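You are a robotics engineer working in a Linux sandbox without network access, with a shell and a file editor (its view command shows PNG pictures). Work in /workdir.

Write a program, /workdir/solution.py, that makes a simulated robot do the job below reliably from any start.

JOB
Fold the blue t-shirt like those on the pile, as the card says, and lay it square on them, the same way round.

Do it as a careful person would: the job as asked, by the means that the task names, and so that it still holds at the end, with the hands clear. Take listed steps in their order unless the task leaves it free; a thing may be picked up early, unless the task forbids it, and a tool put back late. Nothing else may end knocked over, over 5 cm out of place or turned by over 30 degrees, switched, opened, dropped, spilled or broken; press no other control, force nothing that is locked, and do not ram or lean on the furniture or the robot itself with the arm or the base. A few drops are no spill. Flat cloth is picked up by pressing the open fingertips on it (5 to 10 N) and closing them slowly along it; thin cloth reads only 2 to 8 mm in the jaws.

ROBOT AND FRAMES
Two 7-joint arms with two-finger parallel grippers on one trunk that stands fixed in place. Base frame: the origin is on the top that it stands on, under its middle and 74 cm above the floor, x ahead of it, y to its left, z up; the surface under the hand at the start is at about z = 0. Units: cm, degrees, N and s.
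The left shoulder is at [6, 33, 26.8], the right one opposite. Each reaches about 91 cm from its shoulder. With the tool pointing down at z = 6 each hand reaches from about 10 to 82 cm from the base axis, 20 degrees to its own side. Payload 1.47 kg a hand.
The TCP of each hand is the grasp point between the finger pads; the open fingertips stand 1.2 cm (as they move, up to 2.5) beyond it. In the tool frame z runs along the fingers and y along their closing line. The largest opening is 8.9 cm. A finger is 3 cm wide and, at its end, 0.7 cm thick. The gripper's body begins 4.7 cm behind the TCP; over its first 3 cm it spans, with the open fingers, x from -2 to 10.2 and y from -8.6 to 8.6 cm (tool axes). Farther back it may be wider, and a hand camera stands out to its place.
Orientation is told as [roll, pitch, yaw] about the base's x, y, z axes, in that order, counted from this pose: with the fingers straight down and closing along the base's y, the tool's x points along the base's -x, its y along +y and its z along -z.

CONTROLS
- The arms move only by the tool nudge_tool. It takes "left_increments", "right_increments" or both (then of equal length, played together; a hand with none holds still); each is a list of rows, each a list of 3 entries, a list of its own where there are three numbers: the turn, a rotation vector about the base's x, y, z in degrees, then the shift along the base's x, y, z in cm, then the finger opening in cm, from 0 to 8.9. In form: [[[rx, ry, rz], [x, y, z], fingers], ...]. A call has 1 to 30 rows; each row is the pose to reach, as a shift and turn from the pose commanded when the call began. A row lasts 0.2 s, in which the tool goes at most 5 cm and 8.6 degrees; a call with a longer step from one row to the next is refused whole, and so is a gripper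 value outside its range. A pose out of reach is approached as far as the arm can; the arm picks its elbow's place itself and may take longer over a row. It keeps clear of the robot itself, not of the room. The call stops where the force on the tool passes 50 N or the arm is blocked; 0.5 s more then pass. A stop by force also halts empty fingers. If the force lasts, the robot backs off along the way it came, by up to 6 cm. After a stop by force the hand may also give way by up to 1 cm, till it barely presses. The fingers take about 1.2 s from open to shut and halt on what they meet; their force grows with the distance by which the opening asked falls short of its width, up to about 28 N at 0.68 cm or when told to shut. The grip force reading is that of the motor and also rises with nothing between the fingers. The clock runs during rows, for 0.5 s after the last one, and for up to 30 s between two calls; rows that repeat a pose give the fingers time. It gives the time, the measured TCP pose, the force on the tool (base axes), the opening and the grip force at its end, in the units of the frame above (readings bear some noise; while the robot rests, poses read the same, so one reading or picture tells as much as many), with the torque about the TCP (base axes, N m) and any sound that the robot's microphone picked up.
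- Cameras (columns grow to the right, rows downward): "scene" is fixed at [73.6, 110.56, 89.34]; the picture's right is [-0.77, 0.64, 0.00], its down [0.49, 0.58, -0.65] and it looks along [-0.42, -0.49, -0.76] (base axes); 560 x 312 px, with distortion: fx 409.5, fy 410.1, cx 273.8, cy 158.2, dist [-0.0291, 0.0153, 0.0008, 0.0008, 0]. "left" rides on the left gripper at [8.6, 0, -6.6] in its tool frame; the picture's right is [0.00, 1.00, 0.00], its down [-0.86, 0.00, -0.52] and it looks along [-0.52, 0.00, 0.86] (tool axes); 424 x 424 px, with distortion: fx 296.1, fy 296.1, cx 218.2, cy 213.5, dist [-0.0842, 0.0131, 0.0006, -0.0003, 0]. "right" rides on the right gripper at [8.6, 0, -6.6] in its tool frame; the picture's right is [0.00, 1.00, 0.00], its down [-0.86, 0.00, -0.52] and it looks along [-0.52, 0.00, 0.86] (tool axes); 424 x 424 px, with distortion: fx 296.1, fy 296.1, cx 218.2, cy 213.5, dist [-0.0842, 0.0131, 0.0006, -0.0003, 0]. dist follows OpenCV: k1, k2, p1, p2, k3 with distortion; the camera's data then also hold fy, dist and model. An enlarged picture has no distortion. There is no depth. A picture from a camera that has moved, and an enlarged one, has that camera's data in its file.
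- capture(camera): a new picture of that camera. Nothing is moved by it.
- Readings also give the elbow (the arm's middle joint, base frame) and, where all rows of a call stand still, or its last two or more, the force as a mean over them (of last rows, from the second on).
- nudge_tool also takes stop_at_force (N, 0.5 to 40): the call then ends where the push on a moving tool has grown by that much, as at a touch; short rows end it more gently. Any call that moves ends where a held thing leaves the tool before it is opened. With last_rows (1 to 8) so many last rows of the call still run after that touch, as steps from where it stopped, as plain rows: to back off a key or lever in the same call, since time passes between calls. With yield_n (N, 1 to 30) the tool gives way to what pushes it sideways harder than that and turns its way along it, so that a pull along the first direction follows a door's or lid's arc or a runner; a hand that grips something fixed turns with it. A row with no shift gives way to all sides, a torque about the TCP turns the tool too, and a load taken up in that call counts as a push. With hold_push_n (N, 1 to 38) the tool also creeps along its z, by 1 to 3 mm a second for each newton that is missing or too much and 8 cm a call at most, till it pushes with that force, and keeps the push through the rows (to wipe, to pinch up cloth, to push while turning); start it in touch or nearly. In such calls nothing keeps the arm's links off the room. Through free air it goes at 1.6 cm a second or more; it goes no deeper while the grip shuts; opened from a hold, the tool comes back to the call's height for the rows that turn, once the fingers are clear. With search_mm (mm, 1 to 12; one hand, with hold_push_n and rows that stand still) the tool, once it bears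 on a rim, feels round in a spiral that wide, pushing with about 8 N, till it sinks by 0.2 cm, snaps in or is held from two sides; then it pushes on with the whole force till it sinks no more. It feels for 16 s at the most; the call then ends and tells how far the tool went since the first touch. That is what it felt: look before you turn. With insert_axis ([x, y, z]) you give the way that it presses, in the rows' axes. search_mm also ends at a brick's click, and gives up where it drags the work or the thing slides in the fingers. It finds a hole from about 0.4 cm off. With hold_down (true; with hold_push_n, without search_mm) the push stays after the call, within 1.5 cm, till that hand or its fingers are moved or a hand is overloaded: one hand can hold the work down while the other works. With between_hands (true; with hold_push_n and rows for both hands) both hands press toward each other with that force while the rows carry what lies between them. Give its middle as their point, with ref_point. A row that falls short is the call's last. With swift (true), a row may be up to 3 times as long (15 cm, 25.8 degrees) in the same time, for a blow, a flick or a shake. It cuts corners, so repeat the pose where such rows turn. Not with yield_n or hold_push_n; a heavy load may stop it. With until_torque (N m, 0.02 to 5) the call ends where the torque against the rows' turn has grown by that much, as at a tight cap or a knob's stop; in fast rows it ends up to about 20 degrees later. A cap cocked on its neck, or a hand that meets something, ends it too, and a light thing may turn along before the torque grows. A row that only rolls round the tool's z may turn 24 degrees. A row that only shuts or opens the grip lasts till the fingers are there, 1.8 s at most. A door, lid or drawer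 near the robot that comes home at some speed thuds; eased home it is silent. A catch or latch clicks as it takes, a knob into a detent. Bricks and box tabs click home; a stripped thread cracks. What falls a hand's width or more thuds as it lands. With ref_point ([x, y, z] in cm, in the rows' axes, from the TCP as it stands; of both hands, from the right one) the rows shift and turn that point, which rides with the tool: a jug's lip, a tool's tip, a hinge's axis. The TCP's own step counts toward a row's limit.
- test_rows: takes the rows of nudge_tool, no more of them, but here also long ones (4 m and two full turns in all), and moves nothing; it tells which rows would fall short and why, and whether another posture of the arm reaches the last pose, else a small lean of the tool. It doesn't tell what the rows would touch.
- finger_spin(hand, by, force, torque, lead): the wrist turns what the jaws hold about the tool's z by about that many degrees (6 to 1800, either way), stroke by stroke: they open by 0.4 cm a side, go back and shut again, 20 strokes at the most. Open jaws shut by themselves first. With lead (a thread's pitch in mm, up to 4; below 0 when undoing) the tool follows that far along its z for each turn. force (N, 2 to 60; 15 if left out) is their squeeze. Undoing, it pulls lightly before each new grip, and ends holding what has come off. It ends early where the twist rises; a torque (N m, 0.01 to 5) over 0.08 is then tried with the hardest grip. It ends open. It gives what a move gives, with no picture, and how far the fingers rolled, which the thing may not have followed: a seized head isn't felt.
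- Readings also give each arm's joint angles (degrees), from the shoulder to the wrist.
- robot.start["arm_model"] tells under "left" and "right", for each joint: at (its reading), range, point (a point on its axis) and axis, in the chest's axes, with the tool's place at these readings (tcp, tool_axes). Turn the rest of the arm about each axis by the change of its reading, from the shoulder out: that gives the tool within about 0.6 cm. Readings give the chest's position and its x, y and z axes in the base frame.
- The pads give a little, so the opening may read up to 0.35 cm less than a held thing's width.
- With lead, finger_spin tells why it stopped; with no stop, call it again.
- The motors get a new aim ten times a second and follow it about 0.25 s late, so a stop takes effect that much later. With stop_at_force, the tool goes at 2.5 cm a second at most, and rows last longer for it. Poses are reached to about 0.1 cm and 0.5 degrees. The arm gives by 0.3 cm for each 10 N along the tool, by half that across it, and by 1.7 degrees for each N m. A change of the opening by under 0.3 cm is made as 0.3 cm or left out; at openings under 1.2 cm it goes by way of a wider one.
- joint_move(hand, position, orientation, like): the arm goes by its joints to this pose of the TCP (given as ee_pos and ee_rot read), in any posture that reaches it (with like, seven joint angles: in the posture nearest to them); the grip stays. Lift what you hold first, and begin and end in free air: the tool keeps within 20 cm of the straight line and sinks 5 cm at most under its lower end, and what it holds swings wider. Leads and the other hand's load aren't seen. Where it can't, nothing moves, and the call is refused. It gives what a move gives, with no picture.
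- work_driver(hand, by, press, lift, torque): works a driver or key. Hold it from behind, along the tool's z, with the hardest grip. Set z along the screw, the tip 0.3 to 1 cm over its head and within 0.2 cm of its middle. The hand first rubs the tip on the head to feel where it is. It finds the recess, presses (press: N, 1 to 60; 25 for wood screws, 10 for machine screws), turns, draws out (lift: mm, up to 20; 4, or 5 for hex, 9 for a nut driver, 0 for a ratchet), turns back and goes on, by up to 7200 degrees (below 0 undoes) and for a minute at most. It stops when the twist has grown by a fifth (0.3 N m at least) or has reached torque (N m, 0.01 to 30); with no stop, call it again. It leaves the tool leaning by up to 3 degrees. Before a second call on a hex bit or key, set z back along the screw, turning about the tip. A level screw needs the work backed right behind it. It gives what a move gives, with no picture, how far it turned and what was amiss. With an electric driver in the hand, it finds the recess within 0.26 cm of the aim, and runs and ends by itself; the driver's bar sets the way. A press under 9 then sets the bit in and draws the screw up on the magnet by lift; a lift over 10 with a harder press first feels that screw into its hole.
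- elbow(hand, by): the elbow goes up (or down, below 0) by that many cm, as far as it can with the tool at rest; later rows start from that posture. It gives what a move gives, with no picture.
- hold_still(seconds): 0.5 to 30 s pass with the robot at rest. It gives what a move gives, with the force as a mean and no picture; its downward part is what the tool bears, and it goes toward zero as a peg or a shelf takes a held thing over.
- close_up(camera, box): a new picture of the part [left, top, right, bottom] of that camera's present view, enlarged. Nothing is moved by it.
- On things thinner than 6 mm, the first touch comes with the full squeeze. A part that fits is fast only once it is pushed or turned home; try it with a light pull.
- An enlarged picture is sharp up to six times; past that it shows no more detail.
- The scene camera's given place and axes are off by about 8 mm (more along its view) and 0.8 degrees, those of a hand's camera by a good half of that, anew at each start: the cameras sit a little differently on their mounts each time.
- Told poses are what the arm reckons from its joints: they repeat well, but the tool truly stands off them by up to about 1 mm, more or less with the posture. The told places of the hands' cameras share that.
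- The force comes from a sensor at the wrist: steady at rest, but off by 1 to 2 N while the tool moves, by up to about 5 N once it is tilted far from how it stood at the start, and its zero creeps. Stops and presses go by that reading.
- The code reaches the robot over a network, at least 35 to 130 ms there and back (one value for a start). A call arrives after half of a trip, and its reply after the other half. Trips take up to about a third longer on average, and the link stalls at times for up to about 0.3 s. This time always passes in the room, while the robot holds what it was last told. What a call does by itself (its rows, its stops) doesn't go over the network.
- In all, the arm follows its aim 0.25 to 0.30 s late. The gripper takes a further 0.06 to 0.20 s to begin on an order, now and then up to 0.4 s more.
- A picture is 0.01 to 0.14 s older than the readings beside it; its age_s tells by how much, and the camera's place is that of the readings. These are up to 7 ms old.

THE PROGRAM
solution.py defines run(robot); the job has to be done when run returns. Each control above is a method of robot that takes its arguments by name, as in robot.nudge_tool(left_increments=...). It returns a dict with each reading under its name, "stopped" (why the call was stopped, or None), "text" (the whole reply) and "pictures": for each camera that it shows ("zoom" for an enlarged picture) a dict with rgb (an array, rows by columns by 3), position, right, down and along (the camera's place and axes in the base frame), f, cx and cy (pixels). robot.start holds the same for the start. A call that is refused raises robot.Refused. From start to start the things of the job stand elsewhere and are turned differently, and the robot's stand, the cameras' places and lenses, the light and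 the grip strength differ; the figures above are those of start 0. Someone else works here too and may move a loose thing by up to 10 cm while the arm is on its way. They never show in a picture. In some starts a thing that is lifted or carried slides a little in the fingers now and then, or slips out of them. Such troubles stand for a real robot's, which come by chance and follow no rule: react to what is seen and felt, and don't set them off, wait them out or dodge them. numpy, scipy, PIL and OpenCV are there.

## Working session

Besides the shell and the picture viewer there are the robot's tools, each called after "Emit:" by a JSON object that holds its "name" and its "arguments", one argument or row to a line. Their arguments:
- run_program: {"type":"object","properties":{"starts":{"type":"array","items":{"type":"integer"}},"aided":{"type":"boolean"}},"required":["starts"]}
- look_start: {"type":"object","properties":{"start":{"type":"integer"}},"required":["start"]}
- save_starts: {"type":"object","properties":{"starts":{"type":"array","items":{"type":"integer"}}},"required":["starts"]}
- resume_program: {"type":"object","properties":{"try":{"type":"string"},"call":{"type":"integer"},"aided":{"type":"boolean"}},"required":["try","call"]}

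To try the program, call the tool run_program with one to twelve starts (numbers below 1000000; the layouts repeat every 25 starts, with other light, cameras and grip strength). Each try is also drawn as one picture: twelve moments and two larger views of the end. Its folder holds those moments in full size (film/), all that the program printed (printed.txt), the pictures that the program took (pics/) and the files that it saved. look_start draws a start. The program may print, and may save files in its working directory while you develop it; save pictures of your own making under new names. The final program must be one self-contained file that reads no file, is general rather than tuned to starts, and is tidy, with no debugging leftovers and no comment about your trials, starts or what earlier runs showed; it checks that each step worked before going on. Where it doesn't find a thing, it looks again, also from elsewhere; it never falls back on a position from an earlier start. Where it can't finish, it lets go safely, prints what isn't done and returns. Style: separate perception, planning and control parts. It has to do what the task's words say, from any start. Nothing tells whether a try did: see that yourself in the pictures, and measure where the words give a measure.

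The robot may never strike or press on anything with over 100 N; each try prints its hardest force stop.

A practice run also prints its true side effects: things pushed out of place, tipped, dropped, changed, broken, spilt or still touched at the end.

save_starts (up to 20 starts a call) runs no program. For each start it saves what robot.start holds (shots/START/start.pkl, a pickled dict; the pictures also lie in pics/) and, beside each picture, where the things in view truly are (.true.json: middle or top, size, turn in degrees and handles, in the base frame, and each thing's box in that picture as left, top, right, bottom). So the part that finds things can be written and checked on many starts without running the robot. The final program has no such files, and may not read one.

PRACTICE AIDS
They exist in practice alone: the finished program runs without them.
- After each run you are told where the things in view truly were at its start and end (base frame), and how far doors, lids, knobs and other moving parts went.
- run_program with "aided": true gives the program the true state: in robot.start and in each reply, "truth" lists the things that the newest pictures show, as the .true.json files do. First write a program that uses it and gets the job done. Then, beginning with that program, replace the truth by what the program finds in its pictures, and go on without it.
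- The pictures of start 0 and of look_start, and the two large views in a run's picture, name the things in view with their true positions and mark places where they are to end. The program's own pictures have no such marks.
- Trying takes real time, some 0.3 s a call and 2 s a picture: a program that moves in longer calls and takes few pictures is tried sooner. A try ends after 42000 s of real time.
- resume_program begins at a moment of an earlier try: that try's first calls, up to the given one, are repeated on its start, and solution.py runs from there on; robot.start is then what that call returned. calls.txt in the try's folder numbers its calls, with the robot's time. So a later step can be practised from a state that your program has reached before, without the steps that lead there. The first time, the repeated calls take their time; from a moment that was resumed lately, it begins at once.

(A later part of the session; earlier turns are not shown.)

View /workdir/v/a.png

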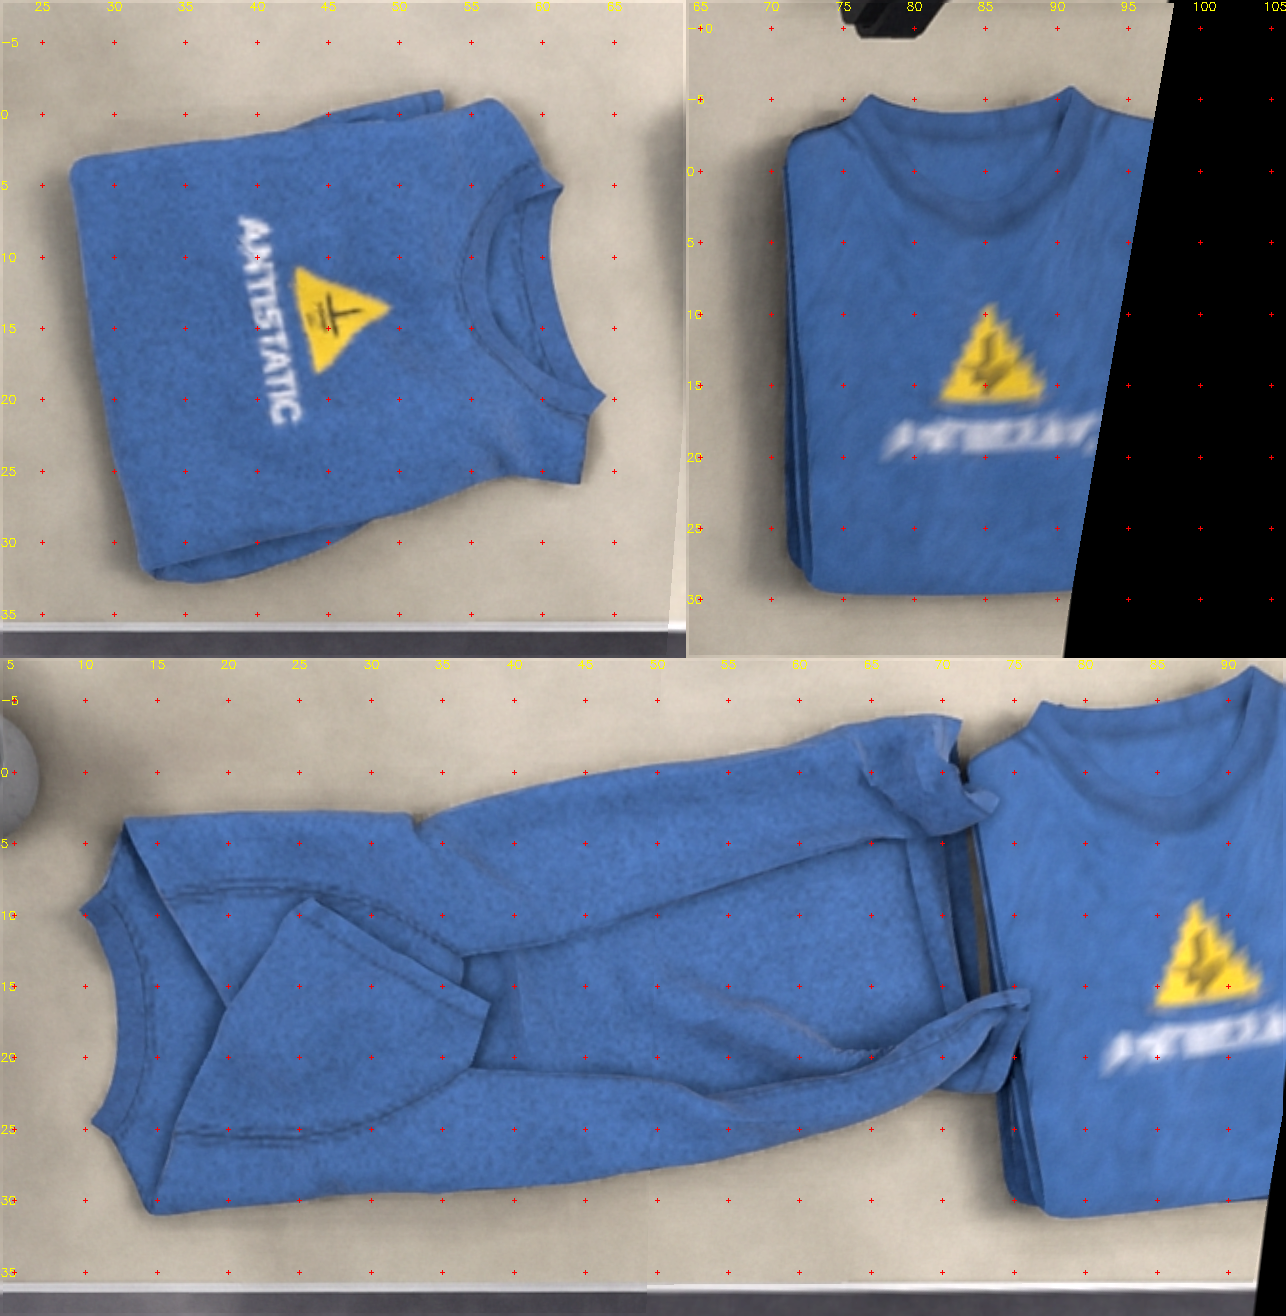

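```bash
cd /workdir && cat src/a_base.py
```

```text
import numpy as np
import cv2
from scipy import ndimage
from scipy.spatial.transform import Rotation

HANDS = ("left", "right")
UP = np.array([0.0, 0.0, 1.0])
PILE_TOP = 3.9
PILE_HALF = np.array([18.0, 14.0])
PRINT_ON_PILE = np.array([2.1, -0.3])


class Trouble(Exception):
    """A step did not work."""


def unit(v):
    v = np.asarray(v, float)
    return v / (np.linalg.norm(v) + 1e-9)


def heading(degrees):
    return np.array([np.cos(np.radians(degrees)), np.sin(np.radians(degrees))])


def bearing(v):
    return float(np.degrees(np.arctan2(v[1], v[0])))


def wrap(degrees, period=360.0):
    return (degrees + period / 2) % period - period / 2


def at(xy, z):
    return np.array([xy[0], xy[1], z], float)


def spin(degrees):
    return Rotation.from_euler("z", degrees, degrees=True)


class Placement:
    """A place and a turn in the table's plane."""

    def __init__(self, origin, angle):
        self.origin = np.asarray(origin, float)
        self.angle = float(angle)
        self.axes = np.array([heading(angle), heading(angle + 90)])

    def outer(self, points):
        return np.asarray(points, float) @ self.axes + self.origin

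    def inner(self, points):
        return (np.asarray(points, float) - self.origin) @ self.axes.T


# ---------------------------------------------------------------- perception

class Picture:
    """A camera picture with its geometry, turned into the working frame."""

    def __init__(self, data, to_frame):
        self.rgb = np.ascontiguousarray(data["rgb"])
        self.position = to_frame.apply(np.array(data["position"], float))
        self.axes = to_frame.apply(np.array([data["right"], data["down"], data["along"]], float))
        self.focal = np.array([data["f"], data.get("fy", data["f"])], float)
        self.centre = np.array([data["cx"], data["cy"]], float)
        self.dist = np.array(data.get("dist", np.zeros(5)), float)

    def project(self, points):
        seen = (np.asarray(points, float) - self.position) @ self.axes.T
        depth = np.maximum(seen[..., 2], 1e-3)
        x, y = seen[..., 0] / depth, seen[..., 1] / depth
        r2 = np.minimum(x * x + y * y, 2.0)
        k1, k2, p1, p2, k3 = self.dist
        gain = 1 + r2 * (k1 + r2 * (k2 + r2 * k3))
        bent = np.stack([x * gain + 2 * p1 * x * y + p2 * (r2 + 2 * x * x),
                         y * gain + p1 * (r2 + 2 * y * y) + 2 * p2 * x * y], -1)
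        return np.where((r2 < 2.0)[..., None], bent * self.focal + self.centre, -1e4)

    def colours(self, points):
        """Colours at a grid of points; black where the picture does not show them."""
        pixels = self.project(points).astype(np.float32)
        return cv2.remap(self.rgb, pixels[..., 0], pixels[..., 1], cv2.INTER_LINEAR).astype(np.float32)


def lattice(x_range, y_range, step):
    xs, ys = np.arange(*x_range, step), np.arange(*y_range, step)
    return np.stack(np.meshgrid(xs, ys, indexing="ij"), -1)


def raised(xy, z):
    return np.concatenate([xy, np.broadcast_to(z, xy.shape[:-1])[..., None]], -1)


def blueness(rgb):
    return (rgb[..., 2] - rgb[..., 0]) / (rgb[..., 2] + rgb[..., 0] + 12.0)


def is_blue(rgb):
    return blueness(rgb) > 0.19


def is_yellow(rgb):
    return (blueness(rgb) < -0.3) & (rgb[..., 1] > 0.65 * rgb[..., 0])


def robust_line(t, values, tolerance=0.4):
    """Slope, offset and inlier count of the line that most of the samples lie on."""
    t, values = np.asarray(t, float), np.asarray(values, float)
    if len(t) < 8:
        return 0.0, 0.0, 0
    picks = np.linspace(0, len(t) - 1, min(len(t), 16)).astype(int)
    best = np.zeros(len(t), bool)
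    for i in picks:
        for j in picks[picks > i]:
            slope = (values[j] - values[i]) / (t[j] - t[i] + 1e-9)
            near = abs(values - values[i] - slope * (t - t[i])) < tolerance
            if near.sum() > best.sum():
                best = near
    slope, offset = np.polyfit(t[best], values[best], 1)
    return slope, offset, int(best.sum())


def find_prints(rgb, xy, step):
    """Chest prints in a top view: origin on the yellow sign, x toward the lettering under it."""
    blue = is_blue(rgb)
    labels, count = ndimage.label(ndimage.binary_closing(is_yellow(rgb), iterations=2))
    prints = []
    for index in range(1, count + 1):
        sign = labels == index
        if not 12 < sign.sum() * step ** 2 < 45:
            continue
        middle = xy[sign].mean(0)
        distance = np.linalg.norm(xy - middle, axis=-1)
        ring = (distance > 5) & (distance < 10)
        if blue[ring].mean() < 0.6:
            continue
        cloth = np.median(rgb[ring & blue], axis=0)
        pale = (distance < 10.5) & (rgb[..., 0] > 1.6 * cloth[0]) & (rgb[..., 2] > 1.05 * cloth[2])
        if pale.sum() * step ** 2 < 8:
            continue
        letters = xy[pale]
        normal = np.linalg.eigh(np.cov(letters.T))[1][:, 0]
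        prints.append(Placement(middle, bearing(normal * np.sign(normal @ (letters.mean(0) - middle)))))
    return prints


def side_of(picture, frame, outward, span, reach, height):
    """Turn and distance of a straight side of something blue, going outward from the frame's origin."""
    side = Placement(frame.origin, frame.angle + outward)
    grid = lattice(reach, span, 0.15)
    rgb = picture.colours(raised(side.outer(grid), height))
    bare = ~is_blue(rgb)
    first = bare.argmax(0)
    good = bare.any(0) & (first > 0)
    slope, offset, count = robust_line(grid[0, good, 1], grid[first[good], 0, 0], 0.3)
    return -np.degrees(np.arctan(slope)), offset, count / grid.shape[1]


def find_pile(picture):
    """The top shirt of the pile: origin in its middle, x from the collar to the fold."""
    xy = lattice((-20, 110), (-70, 110), 0.3)
    for mark in find_prints(picture.colours(raised(xy, PILE_TOP)), xy, 0.3):
        rough = Placement(mark.outer(-PRINT_ON_PILE), mark.angle)
        sides = [side_of(picture, rough, 90, (-14, 10), (10, 19), PILE_TOP),
                 side_of(picture, rough, -90, (-10, 14), (10, 19), PILE_TOP),
                 side_of(picture, rough, 0, (-11, 11), (13, 22), PILE_TOP)]
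        turns = [turn for turn, _, share in sides if share > 0.5]
        if len(turns) >= 2:
            mark = Placement(mark.origin, mark.angle + np.mean(turns))
            return Placement(mark.outer(-PRINT_ON_PILE), mark.angle)
    return None


def find_edge(picture, pile):
    """The table's edge that runs past the pile's fold: origin on it, x pointing off the table."""
    grid = lattice((5, 45), (-70, 25), 0.25)
    rgb = cv2.GaussianBlur(picture.colours(raised(pile.outer(grid), 0.0)), (0, 0), 1.0)
    light = rgb.sum(-1)
    usable = ndimage.binary_erosion((light > 0) & ~is_blue(rgb), iterations=5)
    drop = np.where(usable[4:-4], (light[:-8] - light[8:]) / (light[:-8] + light[8:] + 1), 0)
    steep = np.where(drop > 0.22, light[3:-5] - light[5:-3], 0)
    good = steep.max(0) > 0
    slope, offset, count = robust_line(grid[0, good, 1], grid[steep.argmax(0)[good] + 4, 0, 0])
    if count < 60:
        return None
    return Placement(pile.outer([offset, 0]), pile.angle - np.degrees(np.arctan(slope)))
```

```bash
cd /workdir && cat src/c_control.py && cat dev/dbg.py dev/job0.py dev/mk.sh dev/lg.sh
```

```text
# ------------------------------------------------------------------- control

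class Aim:
    """Where a hand's shut fingertips go. Yaw is the side that its camera stands out to;
    lean points to where the wrist stands and is as long as the tilt in degrees."""

    FIELDS = ("tip", "yaw", "opening", "lean")

    def __init__(self, tip=None, yaw=None, opening=None, lean=None):
        self.tip = None if tip is None else np.asarray(tip, float)
        self.lean = None if lean is None else np.zeros(2) + lean
        self.yaw, self.opening = yaw, opening

    def after(self, last):
        return Aim(*[getattr(last if getattr(self, name) is None else self, name) for name in self.FIELDS])

    def toward(self, other, share):
        return Aim(*[(1 - share) * getattr(self, name) + share * getattr(other, name) for name in self.FIELDS])


class Arms:
    """Both arms, moved by their fingertips in the working frame."""

    FINGER = 2.5
    HAND_LENGTH = 27.2
    WRIST_OFFSET = 7.6
    WRIST_RANGE = (19.0, 62.5)
    TRUNK_CLEARANCE = 15.0
    WIDE = 8.9

    def __init__(self, robot):
        self.robot = robot
        self.state = robot.start
        self.model = robot.start["arm_model"]
        self.aims = {}
        self.set_frame(0.0)

    def set_frame(self, angle):
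        for aim in self.aims.values():
            aim.tip = spin(self.angle - angle).apply(aim.tip)
            aim.lean = spin(self.angle - angle).apply(at(aim.lean, 0))[:2]
            aim.yaw += self.angle - angle
        self.angle = angle
        self.to_base = spin(angle)
        chest = np.array(self.state["chest position"])
        self.shoulders = {hand: spin(-angle).apply(chest + self.model[hand]["point"][0]) for hand in HANDS}

    def call(self, name, **arguments):
        try:
            reply = getattr(self.robot, name)(**arguments)
        except self.robot.Refused as refusal:
            raise Trouble(f"{name} was refused: {refusal}")
        if "left_ee_pos" in reply:
            self.state = reply
        return reply

    def picture(self, camera):
        return Picture(self.call("capture", camera=camera)["pictures"][camera], self.to_base.inv())

    def close_up(self, camera, box):
        reply = self.call("close_up", camera=camera, box=[int(v) for v in box])
        return Picture(reply["pictures"]["zoom"], self.to_base.inv())

    def measured(self, hand):
        return (np.array(self.state[hand + "_ee_pos"], float),
                Rotation.from_euler("xyz", self.state[hand + "_ee_rot"], degrees=True))

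    def tip(self, hand):
        position, turn = self.measured(hand)
        return self.to_base.inv().apply(position - self.FINGER * turn.apply(UP))

    def force(self, hand):
        return self.to_base.inv().apply(self.state[hand + "_wrist_force"])

    def holds(self, hand):
        return 0.09 < self.state[hand + "_opening"] < 3.0

    def azimuth(self, hand, xy):
        return bearing(self.to_base.apply(at(xy, 0) - self.shoulders[hand])) - self.angle

    def leaning(self, hand, aim):
        """The hand's turn: as asked, but leaning as far as the arm's reach and the trunk demand."""
        turn = Rotation.from_rotvec(np.cross(UP, at(aim.lean, 0)), degrees=True) * spin(aim.yaw + 180)
        ahead = at(heading(-self.angle), 0)
        crowding = np.clip((self.TRUNK_CLEARANCE - aim.tip @ ahead) / self.HAND_LENGTH, 0, 0.7)
        turn = Rotation.from_rotvec(np.cross(UP, ahead) * np.arcsin(crowding)) * turn
        offset = aim.tip - self.shoulders[hand]
        hinge = np.cross(unit(at(offset, 0)), UP)
        angles = np.radians(np.arange(-40, 110, 0.5))
        backs = Rotation.from_rotvec(angles[:, None] * hinge).apply(turn.apply(UP))
        wrists = offset + self.HAND_LENGTH * backs + self.WRIST_OFFSET * np.cross(hinge, backs)
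        stretch = np.linalg.norm(wrists, axis=1)
        excess = np.maximum(0, np.maximum(self.WRIST_RANGE[0] - stretch, stretch - self.WRIST_RANGE[1]))
        excess += np.maximum(0, 12.0 - wrists @ unit(at(offset, 0)))
        return Rotation.from_rotvec(angles[np.argmin(excess + 5.0 * abs(angles))] * hinge) * turn

    def pose(self, hand, aim):
        turn = self.to_base * self.leaning(hand, aim)
        return self.to_base.apply(aim.tip) + self.FINGER * turn.apply(UP), turn

    def swing(self, hand, aim):
        """Take an empty hand there by its joints, elbow up and wrist in the middle of its range."""
        position, turn = self.pose(hand, aim)
        sense = np.sign(self.model[hand]["axis"][0][2])
        azimuth = self.azimuth(hand, aim.tip)
        like = [sense * (azimuth + self.angle), -15, 0, 90, 0, 80, sense * wrap(azimuth - aim.yaw)]
        self.call("joint_move", hand=hand, position=position.tolist(),
                  orientation=turn.as_euler("xyz", degrees=True).tolist(), like=[float(q) for q in like])
        self.aims[hand] = aim

    def leg(self, starts, goals, speed, least_rows):
        """Poses from the starts to the goals, one a row, within the limits of a row."""
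        longest = max(np.linalg.norm(goals[hand].tip - starts[hand].tip) for hand in goals)
        count = max(least_rows, int(np.ceil(longest / (0.2 * speed))))

        def poses(share):
            aims = {hand: starts[hand].toward(goals[hand], share) for hand in goals}
            return {hand: (*self.pose(hand, aim), aim.opening) for hand, aim in aims.items()}

        rows, last = [], poses(0.0)
        for index in range(1, count + 1):
            following = poses(index / count)
            turns = {hand: (following[hand][1] * last[hand][1].inv()).as_rotvec() for hand in goals}
            parts = int(np.ceil(max(max(np.linalg.norm(following[hand][0] - last[hand][0]) / 4.8,
                                        np.degrees(np.linalg.norm(turns[hand])) / 8.0, 0.1) for hand in goals)))
            for share in np.arange(1, parts + 1) / parts:
                rows.append({hand: ((1 - share) * last[hand][0] + share * following[hand][0],
                                    Rotation.from_rotvec(share * turns[hand]) * last[hand][1],
                                    following[hand][2]) for hand in goals})
            last = following
        return rows

    def move(self, *stations, **options):
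        """Go through the stations: dicts of an Aim for each hand that moves, with speed (cm/s) or rows."""
        hands = [hand for hand in HANDS if any(hand in station for station in stations)]
        aims, rows = {hand: self.aims[hand] for hand in hands}, []
        for station in stations:
            goals = {hand: station.get(hand, Aim()).after(aims[hand]) for hand in hands}
            rows += self.leg(aims, goals, station.get("speed", 22.0), station.get("rows", 1))
            aims = goals
        origins = {hand: self.measured(hand) for hand in hands}
        rows = self.lead_in(origins, rows[0]) + rows
        for first in range(0, len(rows), 30):
            batch = rows[first:first + 30]
            increments = {hand + "_increments": [
                [(row[hand][1] * origins[hand][1].inv()).as_rotvec(degrees=True).tolist(),
                 (row[hand][0] - origins[hand][0]).tolist(), float(np.clip(row[hand][2], 0, self.WIDE))]
                for row in batch] for hand in hands}
            stopped = self.call("nudge_tool", **increments, **options)["stopped"]
            origins = batch[-1]
            if stopped:
                break
        for hand in hands:
            astray = stopped or np.linalg.norm(self.tip(hand) - aims[hand].tip) > 1.5
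            self.aims[hand] = Aim(self.tip(hand)).after(aims[hand]) if astray else aims[hand]
        return stopped

    @staticmethod
    def lead_in(origins, row):
        """Rows that bridge the gap if the hands stand too far from the first row."""
        turns = {hand: (row[hand][1] * turn.inv()).as_rotvec() for hand, (_, turn) in origins.items()}
        parts = int(np.ceil(max(max(np.linalg.norm(row[hand][0] - origins[hand][0]) / 4.98,
                                    np.degrees(np.linalg.norm(turns[hand])) / 8.55) for hand in origins)))
        return [{hand: (position + (row[hand][0] - position) * index / parts,
                        Rotation.from_rotvec(turns[hand] * index / parts) * turn, row[hand][2])
                 for hand, (position, turn) in origins.items()} for index in range(1, parts)]


# ---- development only
import time, pickle, json, os, traceback
np.set_printoptions(precision=1,suppress=True,linewidth=200)
def log(*a): print(*a,file=open('log.txt','a'))
_call=Arms.call
def _dcall(s,name,**k):
    t=time.time(); s.n=getattr(s,'n',0)+1
    try: r=_call(s,name,**k)
    except Trouble as e:
        log(f'#{s.n} REFUSED',e); raise
    for th in r.get('truth') or []:
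        if th['name']=='blue t-shirt': s.T=th
    if name in('capture','close_up'):
        log(f"#{s.n} {name} {k.get('camera')}")
    else:
        extra=[l for l in r['text'].split('\n') if 'reach' in l or 'short' in l or 'sound' in l or 'heard' in l]
        log(f"#{s.n} {name[:5]} real {time.time()-t:.0f} t={s.state['clock']}",*[f"| {h[0]} {s.tip(h)} F{s.force(h)} o{s.state[h+'_opening']} q{[int(q) for q in s.state[h+'_joint angles']]}" for h in HANDS if h+'_increments' in k or k.get('hand')==h],(r.get('stopped') or '')[:110],*extra)
    s.hist=getattr(s,'hist',{}); s.hist[s.n]=None
    return r
Arms.call=_dcall
def truth(arms,tag=''):
    T=getattr(arms,'T',None)
    if T is None: return None
    P=arms.to_base.inv().apply(np.array(T['own_corners']+[T['neck']]))
    log('TRUTH',tag,*P,'open',T['lies_open'],'top',T['top_z'],{k:v for k,v in T.items() if k not in('name','centre','corners','top_z','own_corners','lies_open','neck','box')})
    return P
def snap(tag,pic):
    n=len([f for f in os.listdir('.') if f.startswith('snap')])
    pickle.dump({**pic.__dict__},open(f'snap{n:02d}_{tag}.pkl','wb'))
RESUME=None
def ckpt(job,tag):
    a=job.arms
    def enc(o):
        if isinstance(o,(Aim,Placement,Picture)): return ('@'+type(o).__name__,dict(o.__dict__))
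        if isinstance(o,dict): return {k:enc(v) for k,v in o.items()}
        if isinstance(o,list): return [enc(v) for v in o]
        if type(o).__name__ in globals() and hasattr(o,'__dict__'): return ('@'+type(o).__name__,enc(o.__dict__))
        return o
    d=dict(angle=a.angle,aims=a.aims,job={k:v for k,v in job.__dict__.items() if k!='arms'},tag=tag,n=a.n)
    pickle.dump(enc(d),open(f'ck_{a.n:03d}_{tag}.pkl','wb')); log('CKPT',tag,a.n)
def restore(job):
    import base64,zlib
    def dec(o):
        if isinstance(o,tuple) and len(o)==2 and isinstance(o[0],str) and o[0][0]=='@':
            x=object.__new__(globals()[o[0][1:]]); x.__dict__.update(dec(o[1])); return x
        if isinstance(o,dict): return {k:dec(v) for k,v in o.items()}
        if isinstance(o,list): return [dec(v) for v in o]
        return o
    d=dec(pickle.loads(zlib.decompress(base64.b64decode(RESUME))))
    job.arms.set_frame(d['angle']); job.arms.aims=d['aims']; job.__dict__.update(d['job']); job.arms.n=d['n']
    return d['tag']
class Job:
    def __init__(s,robot): s.arms=Arms(robot)
    def survey(s):
        a=s.arms
        a.swing('right',Aim([32,-40,35],0,8.9,0))
        a.swing('left',Aim([37,40,58],15,8.9,-31*heading(15)))
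        pic=a.picture('left'); pile=find_pile(pic); edge=find_edge(pic,pile)
        F=Placement([0,0],edge.angle); a.set_frame(edge.angle)
        s.Xe=F.inner(edge.origin)[0]; s.pile=Placement(F.inner(pile.origin),pile.angle-edge.angle); s.Yp=s.pile.origin[1]-14.5
        s.Y0=6 if edge.angle<-20 else s.Yp-68
        log('site',edge.angle,s.Xe,s.pile.origin,s.pile.angle,s.Y0)
    def floor(s,xy):
        return PILE_TOP if (abs(s.pile.inner(xy[:2]))<PILE_HALF+1.5).all() else 0.
    def park(s):
        a=s.arms
        return Aim(a.to_base.inv().apply([36,-42,35]),45,8.9,0)
    def top(s,tag,park=True):
        a=s.arms
        st={'left':Aim([s.Xe-20,s.Y0+36,58],0,8.9,[-18,0])}
        if park: st['right']=s.park()
        a.move(st)
        p=a.picture('left'); snap(tag,p)
        for c in (at(s.pile.origin,3),[s.Xe-20,s.Y0+18,0]):
            u=np.clip(p.project(c),110,314); snap(tag+'z',a.close_up('left',[*(u-110),*(u+110)]))
        return truth(a,tag)
    def pinch(s,spots,opening=3.5,force=4):
        a=s.arms
        a.move({h:Aim(at(p,16),y,opening,0) for h,(p,y) in spots.items()},{h:Aim(at(p,s.floor(p)+1.5)) for h,(p,y) in spots.items()})
        for h,(p,y) in spots.items():
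            a.move({h:Aim(at(p,-0.3)),'speed':2.5},stop_at_force=force)
        a.move({h:Aim(a.aims[h].tip-0.08*UP) for h in spots},{h:Aim(opening=0) for h in spots})
    def release(s,hands):
        a=s.arms
        a.move({h:Aim(opening=3.5) for h in hands},{h:Aim(a.aims[h].tip+12*UP) for h in hands})
#!/bin/bash
# mk.sh exp.py [checkpoint.pkl]
cd /workdir
cat src/a_base.py src/c_control.py dev/dbg.py ${PRE:-} $1 > solution.py
if [ -n "$2" ]; then python -c "
import base64,zlib,sys
print('RESUME='+repr(base64.b64encode(zlib.compress(open('$2','rb').read())).decode()))" >> solution.py; fi
python -c "import ast;ast.parse(open('solution.py').read())"; date
#!/bin/bash
sed -e 's/ q\[[^]]*\]//g' -e 's/stopped in row \([0-9]*\) (\([a-z]*\) hand): the force on the tool changed.*/TOUCH/' -e 's/  */ /g' -e 's/\[ /[/g' -e 's/nudge real/n/' $1/log.txt | grep -v 'capture\|close_up' | cut -c1-${2:-210}
```

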